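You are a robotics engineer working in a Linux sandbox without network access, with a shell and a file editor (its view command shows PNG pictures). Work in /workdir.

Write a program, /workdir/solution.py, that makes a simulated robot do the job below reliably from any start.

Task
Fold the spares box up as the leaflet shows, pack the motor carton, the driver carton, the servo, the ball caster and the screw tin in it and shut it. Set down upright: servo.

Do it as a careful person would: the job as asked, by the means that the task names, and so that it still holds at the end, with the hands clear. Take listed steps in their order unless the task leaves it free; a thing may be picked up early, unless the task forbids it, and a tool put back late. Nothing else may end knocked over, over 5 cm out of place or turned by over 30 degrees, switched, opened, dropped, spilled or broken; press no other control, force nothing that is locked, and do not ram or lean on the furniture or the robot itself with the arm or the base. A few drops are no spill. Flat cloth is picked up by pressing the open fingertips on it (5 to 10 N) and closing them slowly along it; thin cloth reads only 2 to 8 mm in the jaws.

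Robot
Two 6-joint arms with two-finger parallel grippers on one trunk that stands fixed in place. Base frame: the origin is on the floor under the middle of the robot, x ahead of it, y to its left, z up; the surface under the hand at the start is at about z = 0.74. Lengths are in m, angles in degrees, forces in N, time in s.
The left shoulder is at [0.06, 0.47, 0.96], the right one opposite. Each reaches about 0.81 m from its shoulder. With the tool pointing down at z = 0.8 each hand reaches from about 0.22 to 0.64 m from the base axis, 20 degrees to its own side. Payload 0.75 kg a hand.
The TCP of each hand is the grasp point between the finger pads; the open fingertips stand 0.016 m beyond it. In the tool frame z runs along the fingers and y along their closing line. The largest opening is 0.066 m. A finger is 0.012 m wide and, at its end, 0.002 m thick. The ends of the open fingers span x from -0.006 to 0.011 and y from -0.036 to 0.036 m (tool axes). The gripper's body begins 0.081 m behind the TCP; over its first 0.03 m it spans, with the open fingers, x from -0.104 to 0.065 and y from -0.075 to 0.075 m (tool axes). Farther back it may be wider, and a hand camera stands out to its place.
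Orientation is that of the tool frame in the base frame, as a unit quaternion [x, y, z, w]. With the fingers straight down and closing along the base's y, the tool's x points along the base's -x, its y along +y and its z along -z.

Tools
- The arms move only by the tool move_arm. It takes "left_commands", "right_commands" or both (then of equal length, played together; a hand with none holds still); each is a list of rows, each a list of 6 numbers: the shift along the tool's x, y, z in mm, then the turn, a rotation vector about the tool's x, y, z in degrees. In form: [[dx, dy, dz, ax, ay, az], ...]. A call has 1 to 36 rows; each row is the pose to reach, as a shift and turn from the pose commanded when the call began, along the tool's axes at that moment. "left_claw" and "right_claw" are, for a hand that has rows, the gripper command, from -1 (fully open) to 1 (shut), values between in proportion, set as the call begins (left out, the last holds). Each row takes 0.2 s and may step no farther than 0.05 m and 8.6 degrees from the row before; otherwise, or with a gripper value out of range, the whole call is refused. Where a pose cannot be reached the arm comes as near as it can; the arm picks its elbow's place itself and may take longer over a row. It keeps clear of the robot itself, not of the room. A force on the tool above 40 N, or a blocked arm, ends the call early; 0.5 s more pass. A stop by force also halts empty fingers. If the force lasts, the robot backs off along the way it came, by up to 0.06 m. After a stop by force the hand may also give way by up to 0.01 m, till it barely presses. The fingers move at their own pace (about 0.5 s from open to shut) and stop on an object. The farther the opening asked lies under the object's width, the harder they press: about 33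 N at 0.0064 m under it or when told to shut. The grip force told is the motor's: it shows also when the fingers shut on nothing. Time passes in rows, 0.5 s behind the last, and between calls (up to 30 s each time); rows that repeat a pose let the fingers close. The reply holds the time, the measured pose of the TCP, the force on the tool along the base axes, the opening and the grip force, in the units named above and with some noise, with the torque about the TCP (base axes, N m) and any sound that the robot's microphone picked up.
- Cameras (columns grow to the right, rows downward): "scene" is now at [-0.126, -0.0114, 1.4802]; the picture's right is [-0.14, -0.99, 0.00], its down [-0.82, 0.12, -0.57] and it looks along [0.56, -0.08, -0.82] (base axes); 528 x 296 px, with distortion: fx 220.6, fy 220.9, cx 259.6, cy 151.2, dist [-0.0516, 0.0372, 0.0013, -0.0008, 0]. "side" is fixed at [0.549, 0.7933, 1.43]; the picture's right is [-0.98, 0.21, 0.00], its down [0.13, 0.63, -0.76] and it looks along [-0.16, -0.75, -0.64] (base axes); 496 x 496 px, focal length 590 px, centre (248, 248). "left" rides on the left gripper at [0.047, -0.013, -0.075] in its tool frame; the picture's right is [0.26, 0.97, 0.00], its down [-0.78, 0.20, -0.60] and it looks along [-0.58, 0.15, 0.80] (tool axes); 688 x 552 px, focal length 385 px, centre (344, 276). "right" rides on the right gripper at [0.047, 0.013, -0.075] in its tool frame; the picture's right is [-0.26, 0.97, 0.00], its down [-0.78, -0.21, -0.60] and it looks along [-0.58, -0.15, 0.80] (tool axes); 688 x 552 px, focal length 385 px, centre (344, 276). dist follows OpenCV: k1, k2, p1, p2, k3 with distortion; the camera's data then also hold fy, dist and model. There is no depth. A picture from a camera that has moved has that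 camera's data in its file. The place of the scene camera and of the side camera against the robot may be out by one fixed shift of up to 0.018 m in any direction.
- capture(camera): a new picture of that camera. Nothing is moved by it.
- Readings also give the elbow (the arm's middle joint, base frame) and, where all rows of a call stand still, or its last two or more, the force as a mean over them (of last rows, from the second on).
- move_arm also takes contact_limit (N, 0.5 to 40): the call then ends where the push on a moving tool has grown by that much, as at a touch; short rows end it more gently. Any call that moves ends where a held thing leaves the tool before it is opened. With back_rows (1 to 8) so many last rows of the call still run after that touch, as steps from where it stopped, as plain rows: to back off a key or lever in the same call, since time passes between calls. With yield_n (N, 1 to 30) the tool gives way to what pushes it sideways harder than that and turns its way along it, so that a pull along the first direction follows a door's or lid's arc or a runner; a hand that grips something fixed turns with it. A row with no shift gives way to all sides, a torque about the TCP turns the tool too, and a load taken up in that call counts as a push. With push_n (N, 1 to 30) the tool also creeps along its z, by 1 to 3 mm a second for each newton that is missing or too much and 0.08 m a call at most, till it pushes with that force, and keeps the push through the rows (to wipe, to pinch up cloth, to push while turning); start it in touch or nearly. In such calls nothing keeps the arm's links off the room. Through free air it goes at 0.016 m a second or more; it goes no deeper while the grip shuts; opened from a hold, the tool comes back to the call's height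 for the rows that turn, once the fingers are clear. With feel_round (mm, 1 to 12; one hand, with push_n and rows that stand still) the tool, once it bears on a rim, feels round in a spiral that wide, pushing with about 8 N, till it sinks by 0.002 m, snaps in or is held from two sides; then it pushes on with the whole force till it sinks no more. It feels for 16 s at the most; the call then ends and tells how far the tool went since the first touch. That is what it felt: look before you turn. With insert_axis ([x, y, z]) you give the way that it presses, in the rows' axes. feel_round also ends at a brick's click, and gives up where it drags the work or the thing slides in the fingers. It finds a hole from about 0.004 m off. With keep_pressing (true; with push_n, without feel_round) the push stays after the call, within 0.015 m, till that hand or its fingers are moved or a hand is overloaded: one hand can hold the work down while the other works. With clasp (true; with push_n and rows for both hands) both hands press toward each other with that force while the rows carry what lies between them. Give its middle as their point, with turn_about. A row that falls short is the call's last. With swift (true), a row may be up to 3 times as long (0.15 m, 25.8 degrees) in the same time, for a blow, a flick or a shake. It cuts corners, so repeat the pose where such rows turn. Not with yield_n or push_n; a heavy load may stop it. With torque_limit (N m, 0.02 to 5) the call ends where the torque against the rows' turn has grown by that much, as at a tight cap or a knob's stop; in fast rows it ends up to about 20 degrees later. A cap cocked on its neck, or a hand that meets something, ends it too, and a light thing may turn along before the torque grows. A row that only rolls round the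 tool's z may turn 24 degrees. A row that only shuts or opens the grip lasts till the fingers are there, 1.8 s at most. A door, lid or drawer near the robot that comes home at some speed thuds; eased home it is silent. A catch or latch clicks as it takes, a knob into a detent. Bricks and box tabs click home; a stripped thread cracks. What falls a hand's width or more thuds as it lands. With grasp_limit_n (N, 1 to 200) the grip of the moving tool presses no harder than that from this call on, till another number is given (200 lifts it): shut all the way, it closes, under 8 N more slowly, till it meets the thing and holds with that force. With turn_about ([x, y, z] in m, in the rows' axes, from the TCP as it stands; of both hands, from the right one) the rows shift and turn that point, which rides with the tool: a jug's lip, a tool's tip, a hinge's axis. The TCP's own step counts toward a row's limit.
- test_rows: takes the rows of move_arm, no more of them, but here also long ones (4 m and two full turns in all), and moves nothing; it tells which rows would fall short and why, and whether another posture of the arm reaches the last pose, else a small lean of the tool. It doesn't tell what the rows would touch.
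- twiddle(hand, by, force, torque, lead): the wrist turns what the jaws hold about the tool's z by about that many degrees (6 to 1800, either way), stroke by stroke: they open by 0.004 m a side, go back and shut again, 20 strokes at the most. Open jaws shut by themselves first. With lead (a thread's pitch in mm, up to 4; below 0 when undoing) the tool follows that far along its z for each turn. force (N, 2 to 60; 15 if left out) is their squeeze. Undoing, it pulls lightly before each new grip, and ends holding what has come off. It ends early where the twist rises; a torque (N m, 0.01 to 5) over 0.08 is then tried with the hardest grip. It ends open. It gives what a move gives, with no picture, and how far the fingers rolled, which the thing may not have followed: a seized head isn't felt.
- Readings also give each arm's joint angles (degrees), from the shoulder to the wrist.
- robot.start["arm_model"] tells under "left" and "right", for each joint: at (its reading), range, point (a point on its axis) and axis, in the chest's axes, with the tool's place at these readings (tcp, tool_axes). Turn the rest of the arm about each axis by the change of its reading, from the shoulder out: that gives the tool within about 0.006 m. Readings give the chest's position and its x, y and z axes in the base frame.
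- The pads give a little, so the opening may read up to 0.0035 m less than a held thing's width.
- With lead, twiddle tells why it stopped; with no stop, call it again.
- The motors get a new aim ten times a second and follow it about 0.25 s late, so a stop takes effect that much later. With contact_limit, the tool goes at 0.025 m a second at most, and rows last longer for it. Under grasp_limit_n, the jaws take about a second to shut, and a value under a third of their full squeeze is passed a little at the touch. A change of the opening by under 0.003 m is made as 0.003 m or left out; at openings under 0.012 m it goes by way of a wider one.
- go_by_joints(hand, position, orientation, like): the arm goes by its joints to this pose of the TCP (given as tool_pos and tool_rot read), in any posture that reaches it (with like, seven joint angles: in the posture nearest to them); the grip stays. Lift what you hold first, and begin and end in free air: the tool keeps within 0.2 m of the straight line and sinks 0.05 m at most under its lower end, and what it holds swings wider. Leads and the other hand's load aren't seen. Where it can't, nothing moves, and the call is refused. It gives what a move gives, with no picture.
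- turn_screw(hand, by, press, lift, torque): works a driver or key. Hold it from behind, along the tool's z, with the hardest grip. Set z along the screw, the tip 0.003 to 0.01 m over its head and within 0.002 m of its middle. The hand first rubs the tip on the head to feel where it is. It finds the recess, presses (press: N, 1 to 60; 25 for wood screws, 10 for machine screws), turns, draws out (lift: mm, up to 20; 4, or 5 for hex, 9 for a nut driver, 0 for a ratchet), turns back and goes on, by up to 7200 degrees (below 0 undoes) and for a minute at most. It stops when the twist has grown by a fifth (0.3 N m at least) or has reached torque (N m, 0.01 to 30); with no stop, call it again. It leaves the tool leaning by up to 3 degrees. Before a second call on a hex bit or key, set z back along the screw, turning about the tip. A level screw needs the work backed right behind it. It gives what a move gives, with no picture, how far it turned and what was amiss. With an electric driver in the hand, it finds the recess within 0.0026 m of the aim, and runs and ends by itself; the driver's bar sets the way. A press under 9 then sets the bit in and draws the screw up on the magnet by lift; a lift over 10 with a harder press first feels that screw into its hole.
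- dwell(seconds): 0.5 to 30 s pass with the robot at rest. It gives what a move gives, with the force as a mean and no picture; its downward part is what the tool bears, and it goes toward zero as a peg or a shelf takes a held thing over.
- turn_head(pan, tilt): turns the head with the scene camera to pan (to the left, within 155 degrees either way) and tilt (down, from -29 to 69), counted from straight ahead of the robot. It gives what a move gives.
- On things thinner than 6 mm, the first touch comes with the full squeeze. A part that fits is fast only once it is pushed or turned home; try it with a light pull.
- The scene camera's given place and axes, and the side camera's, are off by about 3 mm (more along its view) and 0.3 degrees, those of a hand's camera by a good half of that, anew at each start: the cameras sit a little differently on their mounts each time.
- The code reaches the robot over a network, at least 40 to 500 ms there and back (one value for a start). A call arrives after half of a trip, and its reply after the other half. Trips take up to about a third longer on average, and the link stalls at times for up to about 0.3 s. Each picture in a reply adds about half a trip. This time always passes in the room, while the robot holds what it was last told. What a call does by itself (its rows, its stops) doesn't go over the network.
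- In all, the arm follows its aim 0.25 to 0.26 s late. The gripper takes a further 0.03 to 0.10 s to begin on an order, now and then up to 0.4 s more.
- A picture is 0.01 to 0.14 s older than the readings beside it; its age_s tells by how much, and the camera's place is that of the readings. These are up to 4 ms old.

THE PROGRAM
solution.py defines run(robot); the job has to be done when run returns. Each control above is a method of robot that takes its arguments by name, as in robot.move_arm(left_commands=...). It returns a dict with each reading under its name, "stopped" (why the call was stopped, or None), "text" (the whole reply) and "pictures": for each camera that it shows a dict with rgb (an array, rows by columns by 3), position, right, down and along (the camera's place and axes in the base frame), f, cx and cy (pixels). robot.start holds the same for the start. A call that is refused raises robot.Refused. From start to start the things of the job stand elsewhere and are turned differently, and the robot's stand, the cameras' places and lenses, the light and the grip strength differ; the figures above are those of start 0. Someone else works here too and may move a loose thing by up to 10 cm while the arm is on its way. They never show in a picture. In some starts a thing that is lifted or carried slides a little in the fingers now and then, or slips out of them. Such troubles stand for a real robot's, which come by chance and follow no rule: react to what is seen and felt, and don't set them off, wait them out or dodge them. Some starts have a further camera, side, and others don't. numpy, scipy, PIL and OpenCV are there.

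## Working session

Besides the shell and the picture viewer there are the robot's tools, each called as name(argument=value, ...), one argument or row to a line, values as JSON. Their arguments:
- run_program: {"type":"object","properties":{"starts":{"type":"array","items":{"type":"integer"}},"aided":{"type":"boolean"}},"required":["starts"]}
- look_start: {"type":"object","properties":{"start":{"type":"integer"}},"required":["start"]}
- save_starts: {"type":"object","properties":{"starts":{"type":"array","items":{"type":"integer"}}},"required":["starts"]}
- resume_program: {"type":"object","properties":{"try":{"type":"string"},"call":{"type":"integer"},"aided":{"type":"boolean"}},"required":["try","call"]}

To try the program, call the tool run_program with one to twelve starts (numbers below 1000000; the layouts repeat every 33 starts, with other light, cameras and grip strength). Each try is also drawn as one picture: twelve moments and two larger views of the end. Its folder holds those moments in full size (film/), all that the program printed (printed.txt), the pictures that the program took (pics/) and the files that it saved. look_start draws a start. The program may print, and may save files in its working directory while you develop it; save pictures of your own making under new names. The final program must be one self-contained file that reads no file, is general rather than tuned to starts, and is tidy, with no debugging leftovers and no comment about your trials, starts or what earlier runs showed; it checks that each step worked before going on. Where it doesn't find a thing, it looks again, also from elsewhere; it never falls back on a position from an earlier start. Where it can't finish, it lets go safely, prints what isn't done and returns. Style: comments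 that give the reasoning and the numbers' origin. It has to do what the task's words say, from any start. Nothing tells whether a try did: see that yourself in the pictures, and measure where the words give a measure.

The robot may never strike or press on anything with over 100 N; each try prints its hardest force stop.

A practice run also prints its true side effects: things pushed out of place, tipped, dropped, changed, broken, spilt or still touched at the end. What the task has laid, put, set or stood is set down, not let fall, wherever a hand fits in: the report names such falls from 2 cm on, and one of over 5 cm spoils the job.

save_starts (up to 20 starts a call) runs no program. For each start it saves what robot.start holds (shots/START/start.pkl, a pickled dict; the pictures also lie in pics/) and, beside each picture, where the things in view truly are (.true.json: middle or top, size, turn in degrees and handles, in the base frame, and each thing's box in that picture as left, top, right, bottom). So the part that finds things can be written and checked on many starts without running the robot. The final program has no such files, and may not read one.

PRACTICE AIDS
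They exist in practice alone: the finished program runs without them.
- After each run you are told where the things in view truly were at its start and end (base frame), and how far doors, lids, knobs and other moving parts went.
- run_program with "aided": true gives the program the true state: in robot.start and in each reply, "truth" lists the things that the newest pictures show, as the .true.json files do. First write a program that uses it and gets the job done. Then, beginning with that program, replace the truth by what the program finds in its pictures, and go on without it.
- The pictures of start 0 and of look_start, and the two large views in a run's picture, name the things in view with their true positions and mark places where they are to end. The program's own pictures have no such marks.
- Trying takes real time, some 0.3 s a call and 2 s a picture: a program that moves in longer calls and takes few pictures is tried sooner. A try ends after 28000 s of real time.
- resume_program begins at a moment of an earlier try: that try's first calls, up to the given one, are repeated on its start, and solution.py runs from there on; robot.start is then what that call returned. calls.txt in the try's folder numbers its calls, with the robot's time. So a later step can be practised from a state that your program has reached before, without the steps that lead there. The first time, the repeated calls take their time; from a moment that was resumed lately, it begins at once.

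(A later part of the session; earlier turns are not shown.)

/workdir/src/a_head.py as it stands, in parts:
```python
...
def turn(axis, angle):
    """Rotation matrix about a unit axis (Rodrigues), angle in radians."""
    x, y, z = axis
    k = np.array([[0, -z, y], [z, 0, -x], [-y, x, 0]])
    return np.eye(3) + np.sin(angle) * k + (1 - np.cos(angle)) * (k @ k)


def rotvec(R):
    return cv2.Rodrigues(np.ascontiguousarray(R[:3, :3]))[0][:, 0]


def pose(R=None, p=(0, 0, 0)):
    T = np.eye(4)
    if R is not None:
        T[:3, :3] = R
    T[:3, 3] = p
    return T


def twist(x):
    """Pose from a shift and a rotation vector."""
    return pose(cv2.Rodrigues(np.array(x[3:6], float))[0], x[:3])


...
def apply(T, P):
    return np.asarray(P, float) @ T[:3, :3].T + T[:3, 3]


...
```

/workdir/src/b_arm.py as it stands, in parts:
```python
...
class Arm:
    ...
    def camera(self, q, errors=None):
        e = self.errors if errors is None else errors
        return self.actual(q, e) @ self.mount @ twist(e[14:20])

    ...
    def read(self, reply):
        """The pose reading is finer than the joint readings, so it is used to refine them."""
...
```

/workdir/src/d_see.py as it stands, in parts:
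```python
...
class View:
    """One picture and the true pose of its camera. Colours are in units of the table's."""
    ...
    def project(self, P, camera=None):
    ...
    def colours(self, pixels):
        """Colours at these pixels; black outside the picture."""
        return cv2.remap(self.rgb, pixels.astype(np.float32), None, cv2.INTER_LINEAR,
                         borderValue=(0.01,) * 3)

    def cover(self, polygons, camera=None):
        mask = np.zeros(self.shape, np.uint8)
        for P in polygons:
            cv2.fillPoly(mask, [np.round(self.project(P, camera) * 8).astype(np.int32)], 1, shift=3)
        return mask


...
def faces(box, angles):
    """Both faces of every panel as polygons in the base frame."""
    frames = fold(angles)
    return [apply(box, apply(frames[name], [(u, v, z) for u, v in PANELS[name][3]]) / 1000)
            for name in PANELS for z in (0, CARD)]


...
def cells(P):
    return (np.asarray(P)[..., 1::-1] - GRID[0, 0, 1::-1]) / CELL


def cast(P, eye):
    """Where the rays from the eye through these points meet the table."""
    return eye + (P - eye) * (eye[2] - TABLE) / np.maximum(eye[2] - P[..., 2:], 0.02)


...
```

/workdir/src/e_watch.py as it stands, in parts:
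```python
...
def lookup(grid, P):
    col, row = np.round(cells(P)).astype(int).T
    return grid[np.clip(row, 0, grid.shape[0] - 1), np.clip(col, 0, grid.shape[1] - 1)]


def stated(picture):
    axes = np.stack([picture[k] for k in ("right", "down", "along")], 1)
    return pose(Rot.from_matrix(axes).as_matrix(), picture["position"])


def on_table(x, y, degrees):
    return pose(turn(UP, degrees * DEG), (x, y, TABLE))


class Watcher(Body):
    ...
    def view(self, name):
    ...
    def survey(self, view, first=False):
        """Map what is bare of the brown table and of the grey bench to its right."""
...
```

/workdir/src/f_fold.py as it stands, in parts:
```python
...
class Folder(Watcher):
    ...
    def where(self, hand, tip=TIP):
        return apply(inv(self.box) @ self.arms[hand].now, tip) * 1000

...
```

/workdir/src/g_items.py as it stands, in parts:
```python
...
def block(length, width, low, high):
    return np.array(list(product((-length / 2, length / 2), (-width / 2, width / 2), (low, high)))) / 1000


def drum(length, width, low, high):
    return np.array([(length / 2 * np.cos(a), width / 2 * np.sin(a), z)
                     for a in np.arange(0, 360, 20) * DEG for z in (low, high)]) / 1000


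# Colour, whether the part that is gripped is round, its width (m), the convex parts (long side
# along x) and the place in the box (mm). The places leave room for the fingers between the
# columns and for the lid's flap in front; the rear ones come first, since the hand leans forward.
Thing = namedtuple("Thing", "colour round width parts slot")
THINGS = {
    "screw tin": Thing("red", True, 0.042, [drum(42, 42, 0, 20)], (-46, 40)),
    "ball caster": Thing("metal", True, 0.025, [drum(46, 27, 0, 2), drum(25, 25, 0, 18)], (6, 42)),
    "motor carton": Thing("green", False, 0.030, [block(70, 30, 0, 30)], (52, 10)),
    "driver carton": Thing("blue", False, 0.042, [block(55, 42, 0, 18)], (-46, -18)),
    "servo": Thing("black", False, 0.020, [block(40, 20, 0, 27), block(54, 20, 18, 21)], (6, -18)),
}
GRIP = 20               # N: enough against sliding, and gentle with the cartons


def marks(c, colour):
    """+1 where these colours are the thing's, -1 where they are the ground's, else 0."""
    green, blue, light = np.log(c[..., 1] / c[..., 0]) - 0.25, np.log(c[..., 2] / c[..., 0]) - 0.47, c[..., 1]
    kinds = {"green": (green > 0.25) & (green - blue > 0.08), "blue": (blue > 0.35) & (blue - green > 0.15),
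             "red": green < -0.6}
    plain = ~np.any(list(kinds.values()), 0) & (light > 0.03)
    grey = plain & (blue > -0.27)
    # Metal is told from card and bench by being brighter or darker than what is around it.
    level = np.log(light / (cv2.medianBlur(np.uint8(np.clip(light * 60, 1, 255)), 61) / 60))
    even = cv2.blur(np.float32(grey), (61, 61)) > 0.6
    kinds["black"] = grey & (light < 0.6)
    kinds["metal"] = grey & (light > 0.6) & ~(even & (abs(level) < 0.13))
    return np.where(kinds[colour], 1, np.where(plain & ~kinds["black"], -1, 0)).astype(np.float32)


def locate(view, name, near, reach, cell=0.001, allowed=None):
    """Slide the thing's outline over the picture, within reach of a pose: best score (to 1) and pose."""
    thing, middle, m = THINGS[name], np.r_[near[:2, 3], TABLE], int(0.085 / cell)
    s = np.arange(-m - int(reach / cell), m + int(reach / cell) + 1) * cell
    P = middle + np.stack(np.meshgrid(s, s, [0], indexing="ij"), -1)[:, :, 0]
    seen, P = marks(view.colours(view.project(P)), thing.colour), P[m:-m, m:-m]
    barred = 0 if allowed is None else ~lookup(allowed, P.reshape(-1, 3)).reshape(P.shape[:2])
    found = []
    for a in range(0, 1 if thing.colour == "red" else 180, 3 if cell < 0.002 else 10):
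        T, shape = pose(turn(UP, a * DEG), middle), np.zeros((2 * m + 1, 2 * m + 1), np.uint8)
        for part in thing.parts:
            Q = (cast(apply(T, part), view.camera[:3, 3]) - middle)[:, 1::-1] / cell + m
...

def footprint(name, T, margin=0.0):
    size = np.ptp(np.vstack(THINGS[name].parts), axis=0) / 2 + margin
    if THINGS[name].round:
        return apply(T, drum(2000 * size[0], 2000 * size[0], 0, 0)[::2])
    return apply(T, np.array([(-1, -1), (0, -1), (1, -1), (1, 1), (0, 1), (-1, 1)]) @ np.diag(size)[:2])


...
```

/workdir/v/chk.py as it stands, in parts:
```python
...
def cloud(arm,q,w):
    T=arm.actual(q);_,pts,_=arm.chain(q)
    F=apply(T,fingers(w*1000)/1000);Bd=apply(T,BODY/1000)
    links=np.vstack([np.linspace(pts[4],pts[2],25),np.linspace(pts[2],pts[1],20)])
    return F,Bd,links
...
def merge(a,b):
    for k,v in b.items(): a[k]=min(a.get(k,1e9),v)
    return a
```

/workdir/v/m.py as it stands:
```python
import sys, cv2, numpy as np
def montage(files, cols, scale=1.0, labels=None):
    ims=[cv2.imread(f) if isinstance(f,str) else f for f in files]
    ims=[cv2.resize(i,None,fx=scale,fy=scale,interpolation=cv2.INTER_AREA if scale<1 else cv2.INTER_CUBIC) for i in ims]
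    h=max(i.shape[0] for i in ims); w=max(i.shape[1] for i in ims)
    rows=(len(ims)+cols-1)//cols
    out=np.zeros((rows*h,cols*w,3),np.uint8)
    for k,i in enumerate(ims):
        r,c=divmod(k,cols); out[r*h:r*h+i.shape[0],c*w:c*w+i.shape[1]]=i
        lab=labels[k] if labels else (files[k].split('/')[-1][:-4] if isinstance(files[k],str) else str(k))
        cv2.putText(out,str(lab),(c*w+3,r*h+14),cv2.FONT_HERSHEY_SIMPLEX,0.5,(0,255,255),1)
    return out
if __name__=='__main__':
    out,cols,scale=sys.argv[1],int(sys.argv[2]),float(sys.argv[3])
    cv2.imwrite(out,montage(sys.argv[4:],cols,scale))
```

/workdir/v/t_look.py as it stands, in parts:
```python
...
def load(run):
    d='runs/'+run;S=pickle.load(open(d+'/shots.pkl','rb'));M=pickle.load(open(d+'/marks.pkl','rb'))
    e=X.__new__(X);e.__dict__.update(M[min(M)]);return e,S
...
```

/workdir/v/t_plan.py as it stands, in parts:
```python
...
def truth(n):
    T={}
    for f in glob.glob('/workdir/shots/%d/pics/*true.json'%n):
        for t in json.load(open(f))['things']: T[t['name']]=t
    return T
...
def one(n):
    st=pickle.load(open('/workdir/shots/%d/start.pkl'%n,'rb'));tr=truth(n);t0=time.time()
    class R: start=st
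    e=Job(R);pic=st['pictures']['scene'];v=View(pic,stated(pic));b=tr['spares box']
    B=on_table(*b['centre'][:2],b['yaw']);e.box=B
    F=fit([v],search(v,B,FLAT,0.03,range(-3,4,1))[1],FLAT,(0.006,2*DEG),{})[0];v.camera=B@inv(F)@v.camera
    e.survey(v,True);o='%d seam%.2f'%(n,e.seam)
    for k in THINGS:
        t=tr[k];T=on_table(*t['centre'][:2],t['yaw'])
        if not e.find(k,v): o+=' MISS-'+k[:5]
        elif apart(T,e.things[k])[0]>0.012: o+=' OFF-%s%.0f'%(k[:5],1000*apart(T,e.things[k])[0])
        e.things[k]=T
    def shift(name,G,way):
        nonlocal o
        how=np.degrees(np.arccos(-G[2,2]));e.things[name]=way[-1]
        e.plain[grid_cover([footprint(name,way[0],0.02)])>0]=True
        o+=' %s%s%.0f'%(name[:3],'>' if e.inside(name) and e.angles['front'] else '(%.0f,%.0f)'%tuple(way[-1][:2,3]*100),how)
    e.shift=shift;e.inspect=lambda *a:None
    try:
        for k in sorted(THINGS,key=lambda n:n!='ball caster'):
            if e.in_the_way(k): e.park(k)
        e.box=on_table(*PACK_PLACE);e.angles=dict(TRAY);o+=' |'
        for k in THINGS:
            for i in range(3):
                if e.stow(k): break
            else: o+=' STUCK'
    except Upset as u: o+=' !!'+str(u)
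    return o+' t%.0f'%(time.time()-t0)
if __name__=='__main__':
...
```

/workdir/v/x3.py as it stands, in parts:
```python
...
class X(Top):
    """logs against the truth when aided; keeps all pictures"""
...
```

View /workdir/pics/t.png

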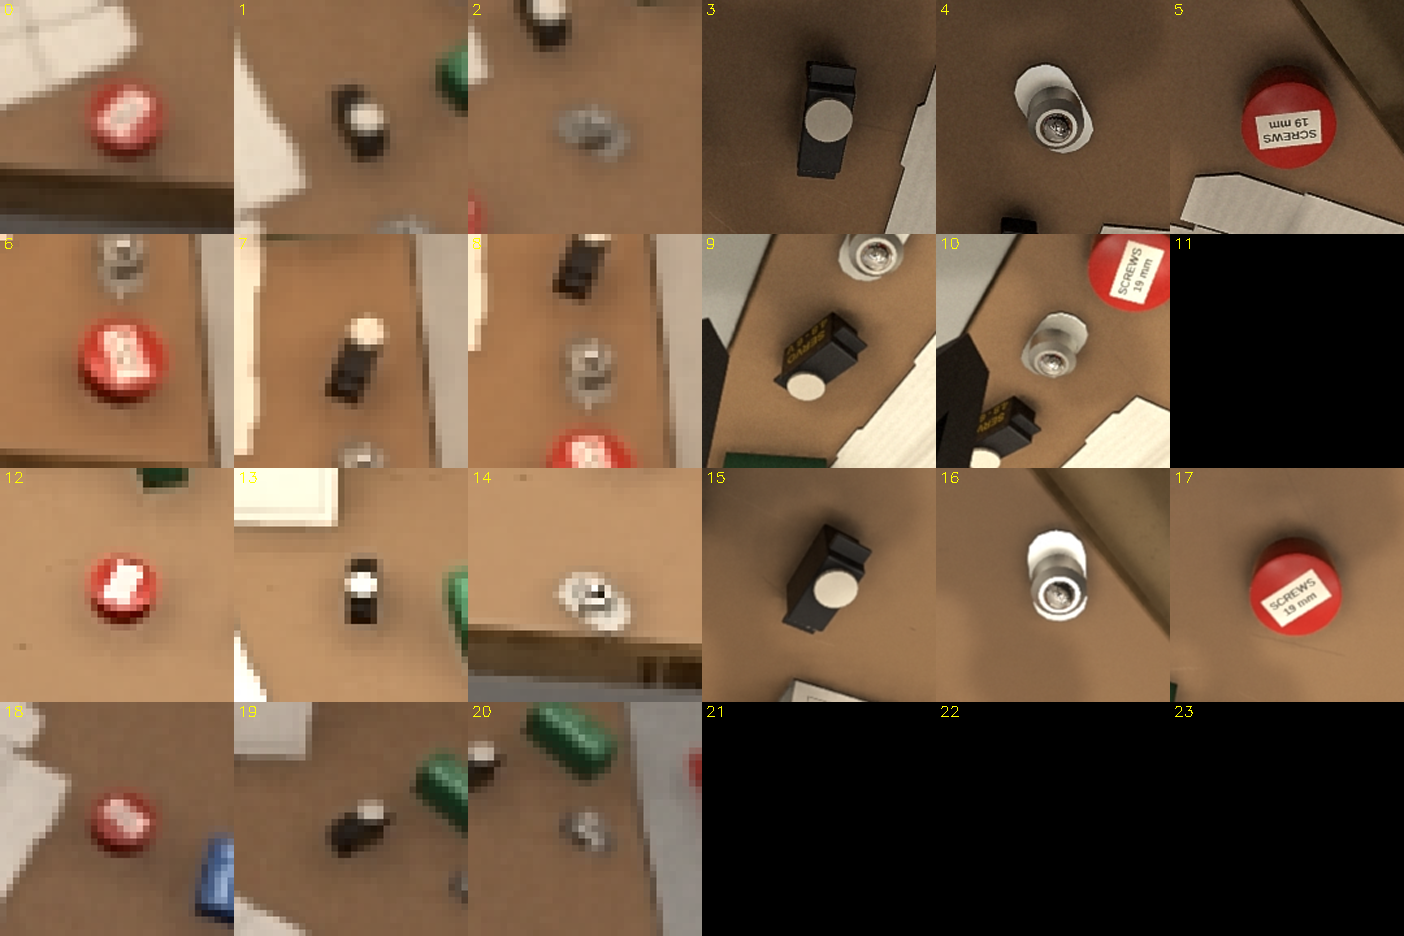

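```bash
cd /workdir; python3 - <<'E'
import re
p='src/g_items.py';s=open(p).read()
a=s.index('# Colour, whether');b=s.index('def footprint')
s=s[:a]+'''# Colour, whether the part that is gripped is round, its width (m), the convex parts (long side
# along x), a white patch on top (x, height, diameter) and the place in the box (mm). The places
# leave room for the fingers between the columns and for the lid's flap in front; the rear ones
# come first, since the hand leans forward.
Thing = namedtuple("Thing", "colour round width parts patch slot")
THINGS = {
    "screw tin": Thing("red", True, 0.042, [drum(42, 42, 0, 20)], (0, 20, 24), (-46, 40)),
    "ball caster": Thing("metal", True, 0.025, [drum(46, 27, 0, 2), drum(25, 25, 0, 18)], None, (6, 42)),
    "motor carton": Thing("green", False, 0.030, [block(70, 30, 0, 30)], None, (52, 10)),
    "driver carton": Thing("blue", False, 0.042, [block(55, 42, 0, 18)], None, (-46, -18)),
    "servo": Thing("black", False, 0.020, [block(40, 20, 0, 27), block(54, 20, 18, 21)], (10, 31, 19), (6, -18)),
}
GRIP = 20               # N: enough against sliding, and gentle with the cartons


def marks(c, colour):
    """+1 where the picture has that colour, -1 where it has the ground's, 0 where it cannot tell."""
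    # Tints against a neutral grey; the table has -0.25 and -0.47.
    green, blue, light = np.log(c[..., 1] / c[..., 0]) - 0.25, np.log(c[..., 2] / c[..., 0]) - 0.47, c[..., 1]
    kinds = {"green": np.minimum((green - 0.15) / 0.15, (green - blue - 0.03) / 0.06),
             "blue": np.minimum((blue - 0.25) / 0.15, (blue - green - 0.08) / 0.08),
             "red": (-green - 0.45) / 0.12}
    coloured = np.max(list(kinds.values()), 0) > 0
    grey = ~coloured & (blue > -0.27)
    # Metal is told from card and bench by being brighter or darker than what is around it.
    level = np.log(light / (cv2.medianBlur(np.uint8(np.clip(light * 60, 1, 255)), 61) / 60))
    even = cv2.blur(np.float32(grey), (61, 61)) > 0.6
    kinds["metal"] = np.where(grey & (light > 0.5) & ~(even & (abs(level) < 0.13)), 1, -1)
    kinds["black"] = np.minimum((0.62 - light) / 0.15, (blue + 0.48) / 0.1)
    kinds["white"] = np.minimum((light - 0.8) / 0.3, (blue + 0.37) / 0.1)
    mark = np.clip(kinds[colour], -1, 1)
    mark[coloured & (mark < 0 if colour in ("green", "blue", "red") else True) | (light < 0.03)] = 0
    return np.float32(mark)


def locate(view, name, near, reach, cell=0.001, allowed=None):
    """Slide the thing's outline over the picture, within reach of a pose: best score (to 1) and pose."""
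    thing, middle, m = THINGS[name], np.r_[near[:2, 3], TABLE], int(0.085 / cell)
    s = np.arange(-m - int(reach / cell), m + int(reach / cell) + 1) * cell
    P = middle + np.stack(np.meshgrid(s, s, [0], indexing="ij"), -1)[:, :, 0]
    c, P = view.colours(view.project(P)), P[m:-m, m:-m]
    seen, white = marks(c, thing.colour), marks(c, "white")
    barred = 0 if allowed is None else ~lookup(allowed, P.reshape(-1, 3)).reshape(P.shape[:2])

    def shadow(T, parts):
        shape = np.zeros((2 * m + 1, 2 * m + 1), np.float32)
        for part in parts:
            Q = (cast(apply(T, part), view.camera[:3, 3]) - middle)[:, 1::-1] / cell + m
            cv2.fillConvexPoly(shape, cv2.convexHull(np.round(Q * 8).astype(np.int32)), 1, shift=3)
        return shape

    found = []
    for a in range(0, {"red": 1, "black": 360}.get(thing.colour, 180), 3 if cell < 0.002 else 10):
        T = pose(turn(UP, a * DEG), middle)
        shape, score = shadow(T, thing.parts), -1.0 * barred
        ring = cv2.dilate(shape, np.ones((2 * int(0.0095 / cell) + 1,) * 2)) - shape
        if thing.patch:
            x, z, size = thing.patch
            patch, core = (shadow(T, [drum(d, d, z, z) + (x / 1000, 0, 0)]) for d in (size + 3, size - 8))
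            shape *= 1 - patch
            score = score + (cv2.matchTemplate(white, core / core.sum(), cv2.TM_CCORR) - 1) / 5
        score = score + cv2.matchTemplate(seen, shape / shape.sum() - ring / ring.sum(), cv2.TM_CCORR) / 2
        at = np.unravel_index(score.argmax(), score.shape)
        found.append((score[at], pose(T[:3, :3], P[at])))
    return max(found, key=lambda f: f[0])


'''+s[b:]
open(p,'w').write(s)
E
OMP_NUM_THREADS=1 python3 v/t_find2.py 047_start11 047_start20 047_start29 051_start25 051_start30
```

```text
047_start11 | screw 0.58 0.68 d2 [1.59 1.81 2.31] | ball  0.81 0.84 d1 [0.92 1.13 1.44] | motor 0.75 0.73 d6 [0.6  1.14 1.19] | drive 0.77 0.75 d4 [0.61 1.1  2.14] | servo 0.34 0.39 d2 [1.2  1.48 1.85]
   close  | motor 0.85 d3.6 a0 | drive 0.87 d3.2 a-1 | servo 0.65 d3.2 a-1 | ball  0.87 d2.0 a6 | screw 0.88 d1.0 a33
047_start20 | screw 0.67 0.74 d1 [1.45 1.7  2.23] | ball  0.85 0.85 d5 [1.02 1.25 1.62] | motor 0.72 0.68 d2 [0.44 0.92 0.88] | drive 0.85 0.78 d5 [0.73 1.2  2.18] | servo 0.54 0.56 d6 [0.38 0.43 0.54]
   close  | motor 0.82 d1.4 a-2 | drive 0.88 d6.3 a-0 | servo 0.52 d3.2 a6 | ball  0.84 d0.0 a-10
047_start29 | screw 0.64 0.64 d3 [1.52 1.89 2.49] | ball  0.83 0.89 d3 [1.1  1.34 1.72] | motor 0.64 0.66 d3 [0.73 1.37 1.4 ] | drive 0.67 0.67 d3 [0.8  1.34 2.34] | servo 0.29 0.29 d80 [1.22 1.52 2.01]
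   close  | motor 0.79 d5.0 a2 | drive 0.86 d4.1 a-1 | servo 0.56 d6.1 a1 | ball  0.91 d3.6 a2 | screw 0.86 d4.5 a17
051_start25 | screw 0.61 0.63 d2 [1.92 2.04 2.59] | ball  0.79 0.75 d4 [1.32 1.57 1.94] | motor 0.72 0.65 d1 [0.6  1.17 1.18] | drive 0.76 0.78 d3 [0.7  1.27 2.5 ] | servo 0.35 0.35 d4 [0.42 0.46 0.51]
051_start30 | screw 0.71 0.80 d1 [1.65 1.78 2.27] | ball  0.69 0.61 d6 [1.3  1.62 2.09] | motor 0.77 0.74 d4 [0.47 0.97 0.95] | drive 0.83 0.81 d5 [0.77 1.32 2.41] | servo 0.40 0.43 d3 [0.27 0.28 0.31]
```

```bash
cd /workdir; cat > v/t_items3.py <<'E'
from x3 import *
from m import montage
ims=[];k=sys.argv[1];th=THINGS[k]
def tile(v,T):
    s=np.arange(-50,51)*0.001;P=np.r_[T[:2,3],TABLE]+np.stack(np.meshgrid(s,s,[0],indexing='ij'),-1)[:,:,0]
    P0=np.r_[T[:2,3],TABLE];P=P+(cast(P0+[0,0,.015],v.camera[:3,3])-P0)
    c=v.colours(v.project(P));a=np.uint8(np.clip(c[...,::-1]*(70,95,125),0,255));b=cv2.cvtColor(np.uint8(127+127*marks(c,th.colour)),cv2.COLOR_GRAY2BGR)
    out=[]
    for im in (a,b):
        im=cv2.resize(im,None,fx=2,fy=2)
        for part in th.parts+([drum(th.patch[2],th.patch[2],th.patch[1],th.patch[1])+(th.patch[0]/1000,0,0)] if th.patch else []):
            Q=((cast(apply(T,part),v.camera[:3,3])-P[0,0])[:,1::-1]*1000+.5)*2
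            cv2.polylines(im,[cv2.convexHull(np.round(Q).astype(np.int32))],True,(0,0,255))
        out.append(im)
    return out
for d in sys.argv[2:]:
    M=pickle.load(open('runs/%s/marks.pkl'%d,'rb'));S=pickle.load(open('runs/%s/shots.pkl'%d,'rb'));n0=min(M)
    e=X.__new__(X);e.__dict__.update(M[n0]);t=e.tthings[k];T=e.gauge@on_table(*t['centre'][:2],t['yaw'])
    s=[s for s in S if s['cam']=='scene' and s['n']<=n0][-1];V_=[View(s['pic'],stated(s['pic'])@twist(e.head_error))]
    s=[s for s in S if s['n']>n0 and s['cam']=='right'][2];V_.append(View(s['pic'],s['camera']))
    for v in V_:
        sc,F=locate(v,k,T,0.012,0.001);ims+=tile(v,F)
        c=v.colours(v.project(apply(F,[[[-.01,0,.027]]])))[0,0];print(d,round(sc,2),c.round(2),round(np.log(c[2]/c[0])-.47,2),(inv(T)@F)[:2,3].round(3),round(rotvec(inv(T)@F)[2]/DEG))
print(t)
cv2.imwrite('pics/t.png',montage(ims,4,1.3))
E
OMP_NUM_THREADS=1 python3 v/t_items3.py servo 047_start11 047_start20 047_start29
```

```text
047_start11 0.4 [0.65 0.75 0.88] -0.16 [ 0.002 -0.001] -7
047_start11 0.64 [0.41 0.51 0.64] -0.01 [-0.    -0.001] -1
047_start20 0.61 [0.38 0.43 0.54] -0.1 [-0.004 -0.001] 3
047_start20 0.51 [0.35 0.43 0.56] -0.01 [0.    0.002] 6
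047_start29 0.29 [0.78 0.92 1.12] -0.11 [0.004 0.002] 4
047_start29 0.57 [0.39 0.49 0.65] 0.02 [0.004 0.002] 1
{'name': 'servo', 'centre': [0.551, 0.057, 0.755], 'size': [0.054, 0.02, 0.031], 'yaw': -178.0, 'tilt': 0, 'foot_top_z': [0.74, 0.771]}
```

View /workdir/pics/t.png

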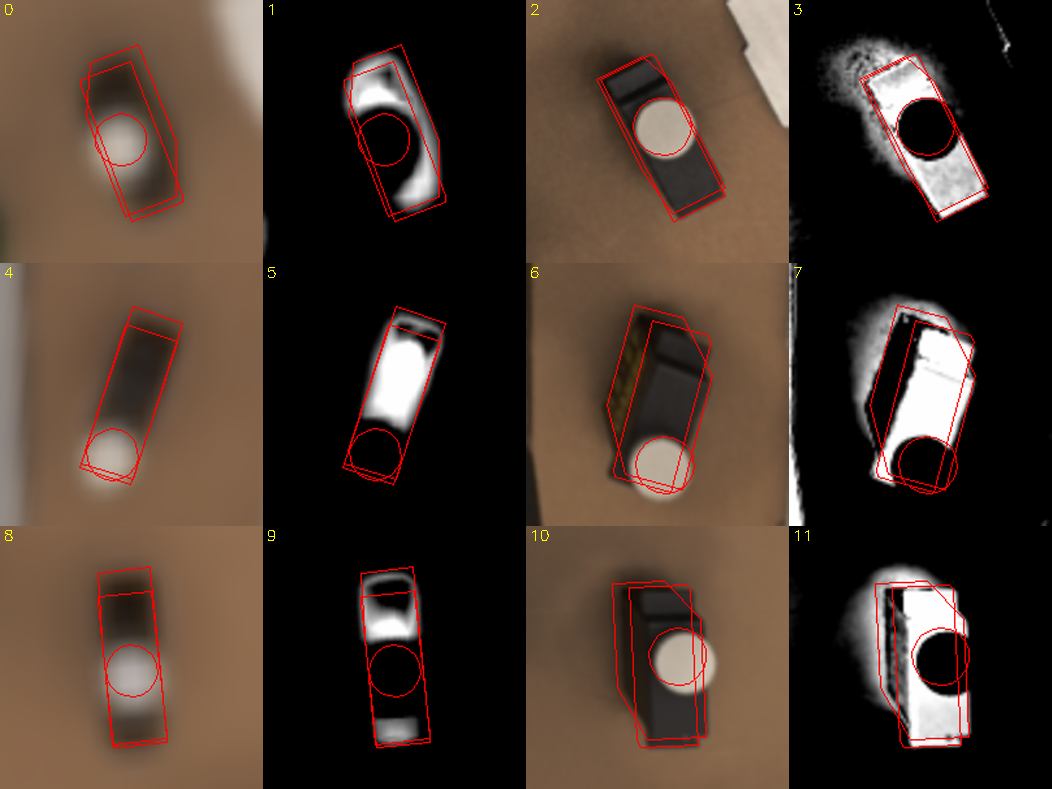

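```bash
cd /workdir; python3 - <<'E'
p='src/g_items.py';s=open(p).read()
s=s.replace('''np.minimum((0.62 - light) / 0.15, (blue + 0.48) / 0.1)''','''np.maximum((0.4 - light) / 0.1, np.minimum((0.95 - light) / 0.2, (blue + 0.32) / 0.08))''')
s=s.replace("(10, 31, 19)","(10.5, 31, 20)")
s=s.replace("for d in (size + 3, size - 8))","for d in (size + 2500 * cell, size - 3000 * cell))")
s=s.replace("(0, 20, 24)","(0, 20, 23)")
open(p,'w').write(s)
E
OMP_NUM_THREADS=1 python3 v/t_find2.py 047_start11 047_start20 047_start29 051_start25 051_start30 | cut -c1-260
```

```text
047_start11 | screw 0.60 0.70 d2 [1.59 1.81 2.31] | ball  0.81 0.84 d1 [0.92 1.13 1.44] | motor 0.75 0.73 d6 [0.6  1.14 1.19] | drive 0.77 0.75 d4 [0.61 1.1  2.14] | servo 0.28 0.30 d8 [1.2  1.48 1.85]
   close  | motor 0.85 d3.6 a0 | drive 0.87 d3.2 a-1 | servo 0.85 d3.2 a-1 | ball  0.87 d2.0 a6 | screw 0.85 d1.0 a33
047_start20 | screw 0.67 0.76 d1 [1.45 1.7  2.23] | ball  0.85 0.85 d5 [1.02 1.25 1.62] | motor 0.72 0.68 d2 [0.44 0.92 0.88] | drive 0.85 0.78 d5 [0.73 1.2  2.18] | servo 0.54 0.58 d4 [0.38 0.43 0.54]
   close  | motor 0.82 d1.4 a-2 | drive 0.88 d6.3 a-0 | servo 0.79 d3.6 a6 | ball  0.84 d0.0 a-10
047_start29 | screw 0.68 0.66 d3 [1.52 1.89 2.49] | ball  0.83 0.89 d3 [1.1  1.34 1.72] | motor 0.64 0.66 d3 [0.73 1.37 1.4 ] | drive 0.67 0.67 d3 [0.8  1.34 2.34] | servo 0.29 0.30 d4 [1.22 1.52 2.01]
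   close  | motor 0.79 d5.0 a2 | drive 0.86 d4.1 a-1 | servo 0.86 d4.1 a1 | ball  0.91 d3.6 a2 | screw 0.82 d4.5 a17
051_start25 | screw 0.64 0.66 d1 [1.92 2.04 2.59] | ball  0.79 0.75 d4 [1.32 1.57 1.94] | motor 0.72 0.65 d1 [0.6  1.17 1.18] | drive 0.76 0.78 d3 [0.7  1.27 2.5 ] | servo 0.36 0.32 d2 [0.42 0.46 0.51]
051_start30 | screw 0.71 0.83 d1 [1.65 1.78 2.27] | ball  0.69 0.61 d6 [1.3  1.62 2.09] | motor 0.77 0.74 d4 [0.47 0.97 0.95] | drive 0.83 0.81 d5 [0.77 1.32 2.41] | servo 0.61 0.59 d5 [0.27 0.28 0.31]
```

```bash
cd /workdir; python3 - <<'E'
p='v/t_plan.py';s=open(p).read()
s=s.replace("    e.survey(v,True);o=","""    m=np.zeros(v.shape,np.uint8)
    for h in HANDS:
        F_,Bd,L=cloud(e.arms[h],e.arms[h].q,0.066)
        for p_,r in [(p_,4) for p_ in v.project(np.vstack([F_,Bd]))]+[(p_,22) for p_ in v.project(L)]: cv2.circle(m,tuple(int(x) for x in p_),r,1,-1)
    m[v.cover(faces(B,FLAT))>0]=0
    rgb0=v.rgb.copy();v.rgb=cv2.merge([cv2.inpaint(np.uint8(np.clip(v.rgb[...,i]*80,0,255)),m,3,cv2.INPAINT_TELEA) for i in range(3)]).astype(np.float32)/80+0.01
    e.survey(v,True);v.rgb=rgb0
    hid=cv2.remap(m,v.project(GRID).astype(np.float32),None,cv2.INTER_NEAREST)>0
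    e.plain|=hid&(GRID[...,0]>0.25)&(GRID[...,1]>e.seam)&(e.ground==0)
    im=np.uint8(np.clip(v.colours(v.project(GRID))[...,::-1]*(70,95,125),0,255));im[~e.plain]//=2;im[e.ground>0,2]=200
    o=""")
s=s.replace("    return o+' t%.0f'","""    for k in THINGS:
        t=tr[k];cv2.polylines(im,[np.int32(cells(footprint(k,on_table(*t['centre'][:2],t['yaw']))))],True,(0,255,255))
    cv2.imwrite('/workdir/pics/plan%d.png'%n,im[30:,:190][::-1,::-1])
    return o+' t%.0f'""")
open(p,'w').write(s)
E
cd v; OMP_NUM_THREADS=1 python3 t_plan.py 7 8 9 11 18 20 21 25 29 30 31 32; cd ..; python3 v/m.py pics/t.png 4 1.9 pics/plan{7,8,9,11,18,20,21,25,29,30,31,32}.png
```

```text
7 seam-0.18 MISS-motor OFF-drive15 OFF-servo319 bal(38,-16)0 scr(44,-18)0 ser(56,-32)8 | scr>0 bal>8 !!there is no way to move the motor carton t4
8 seam-0.17 MISS-motor scr(34,-15)0 dri(46,-28)0 ser(54,-21)0 | scr>0 bal>8 mot(43,-15)28 mot>8 dri>0 ser>0 t8
9 seam-0.23 !!there is no way to move the ball caster t285
11 seam-0.12 MISS-drive MISS-servo bal(49,-23)0 scr(29,-17)0 mot(66,-21)24 ser(52,-15)8 | scr>0 bal>8 mot>24 !!there is no way to move the driver carton t6
18 seam-0.17 MISS-servo bal(35,-15)0 scr(28,-15)0 ser(58,-11)16 | scr>0 bal>8 !!there is no way to move the motor carton t5
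20 seam-0.23 | scr>0 bal>8 mot>0 !!there is no way to move the driver carton t2
21 seam-0.18 MISS-drive bal(29,-16)0 scr(38,-15)0 !!there is no way to move the driver carton t2
25 seam-0.27 MISS-servo | scr>0 bal>8 !!there is no way to move the motor carton t2
29 seam-0.13 MISS-servo bal(58,-11)16 scr(56,-17)0 mot(68,-25)24 dri(63,-6)40 !!there is no way to move the servo t12
30 seam-0.33 | scr>0 bal>16 mot>0 dri>0 !!there is no way to move the servo t8
31 seam-0.13 MISS-servo bal(61,-11)24 scr(60,-21)8 mot(58,-3)32 dri(66,-17)32 | scr>8 bal>24 mot>32 dri(58,-11)33 dri>16 ser>8 t9
32 seam-0.23 OFF-servo407 ser(53,-15)0 | scr>0 bal>8 !!there is no way to move the motor carton t3
```

View /workdir/pics/t.png

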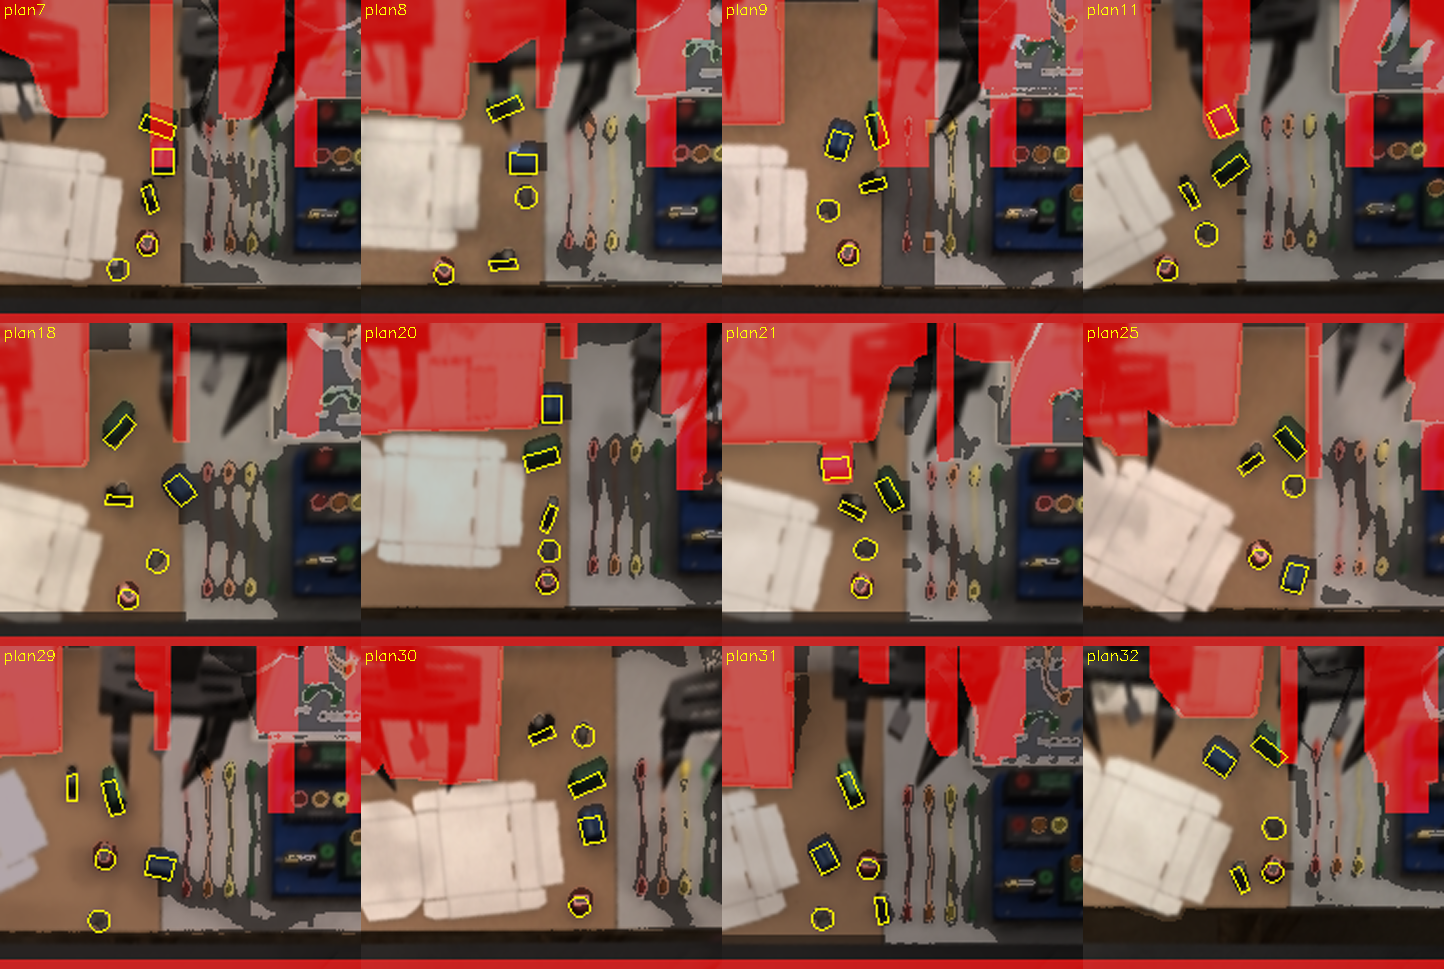

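```bash
cd /workdir/v; OMP_NUM_THREADS=1 python3 - <<'E'
from t_plan import *
print([(k,t.get('centre'),t.get('size'),t.get('yaw')) for k,t in truth(11).items() if 'spares' not in k and k not in THINGS])
rows=[]
for n in range(33):
    tr=truth(n)
    for k in THINGS:
        t=tr[k];d=np.array(t['centre'][:2])-(0.06,-0.47);r=np.linalg.norm(d);a=abs((t['yaw']-np.degrees(np.arctan2(d[1],d[0]))+90)%180-90)
        if r>0.615: rows.append('%d %s(%.2f,%.2f) r%.2f a%.0f'%(n,k[:5],*t['centre'][:2],r,a))
print('; '.join(rows))
E
```

```text
[('red plug', [0.331, -0.18, 0.746], [0.012, 0.012, 0.046], -90.0), ('orange plug', [0.331, -0.225, 0.746], [0.012, 0.012, 0.046], -90.0), ('red lead', [0.455, -0.182, 0.743], None, None), ('orange lead', [0.455, -0.227, 0.743], None, None)]
0 motor(0.64,-0.12) r0.68 a28; 0 drive(0.63,-0.18) r0.64 a49; 1 motor(0.69,-0.23) r0.67 a75; 2 drive(0.70,-0.17) r0.71 a7; 3 motor(0.65,-0.15) r0.67 a2; 4 motor(0.69,-0.19) r0.69 a21; 5 motor(0.55,-0.03) r0.66 a3; 6 ball (0.70,-0.17) r0.70 a49; 6 drive(0.60,-0.15) r0.63 a41; 7 motor(0.58,-0.12) r0.63 a38; 8 motor(0.62,-0.09) r0.68 a78; 9 motor(0.57,-0.12) r0.62 a17; 9 drive(0.55,-0.04) r0.65 a60; 10 motor(0.65,-0.14) r0.68 a61; 11 drive(0.59,-0.08) r0.66 a11; 12 servo(0.59,-0.14) r0.63 a4; 13 motor(0.63,-0.10) r0.68 a15; 14 motor(0.65,-0.13) r0.68 a35; 18 motor(0.62,-0.04) r0.70 a78; 19 motor(0.58,-0.09) r0.65 a86; 20 drive(0.67,-0.19) r0.67 a25; 21 drive(0.54,-0.03) r0.65 a52; 22 drive(0.65,-0.16) r0.66 a69; 23 motor(0.54,-0.05) r0.64 a26; 23 servo(0.59,-0.12) r0.63 a33; 24 servo(0.61,-0.18) r0.62 a23; 26 motor(0.63,-0.10) r0.68 a63; 27 motor(0.63,-0.12) r0.67 a82; 28 drive(0.66,-0.21) r0.66 a67; 29 motor(0.53,-0.03) r0.65 a27; 29 servo(0.55,0.06) r0.72 a45; 30 ball (0.66,-0.26) r0.64 a22; 30 servo(0.66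,-0.17) r0.67 a88; 31 motor(0.55,-0.06) r0.64 a18; 32 motor(0.63,-0.18) r0.64 a23; 32 drive(0.61,-0.08) r0.67 a19
```

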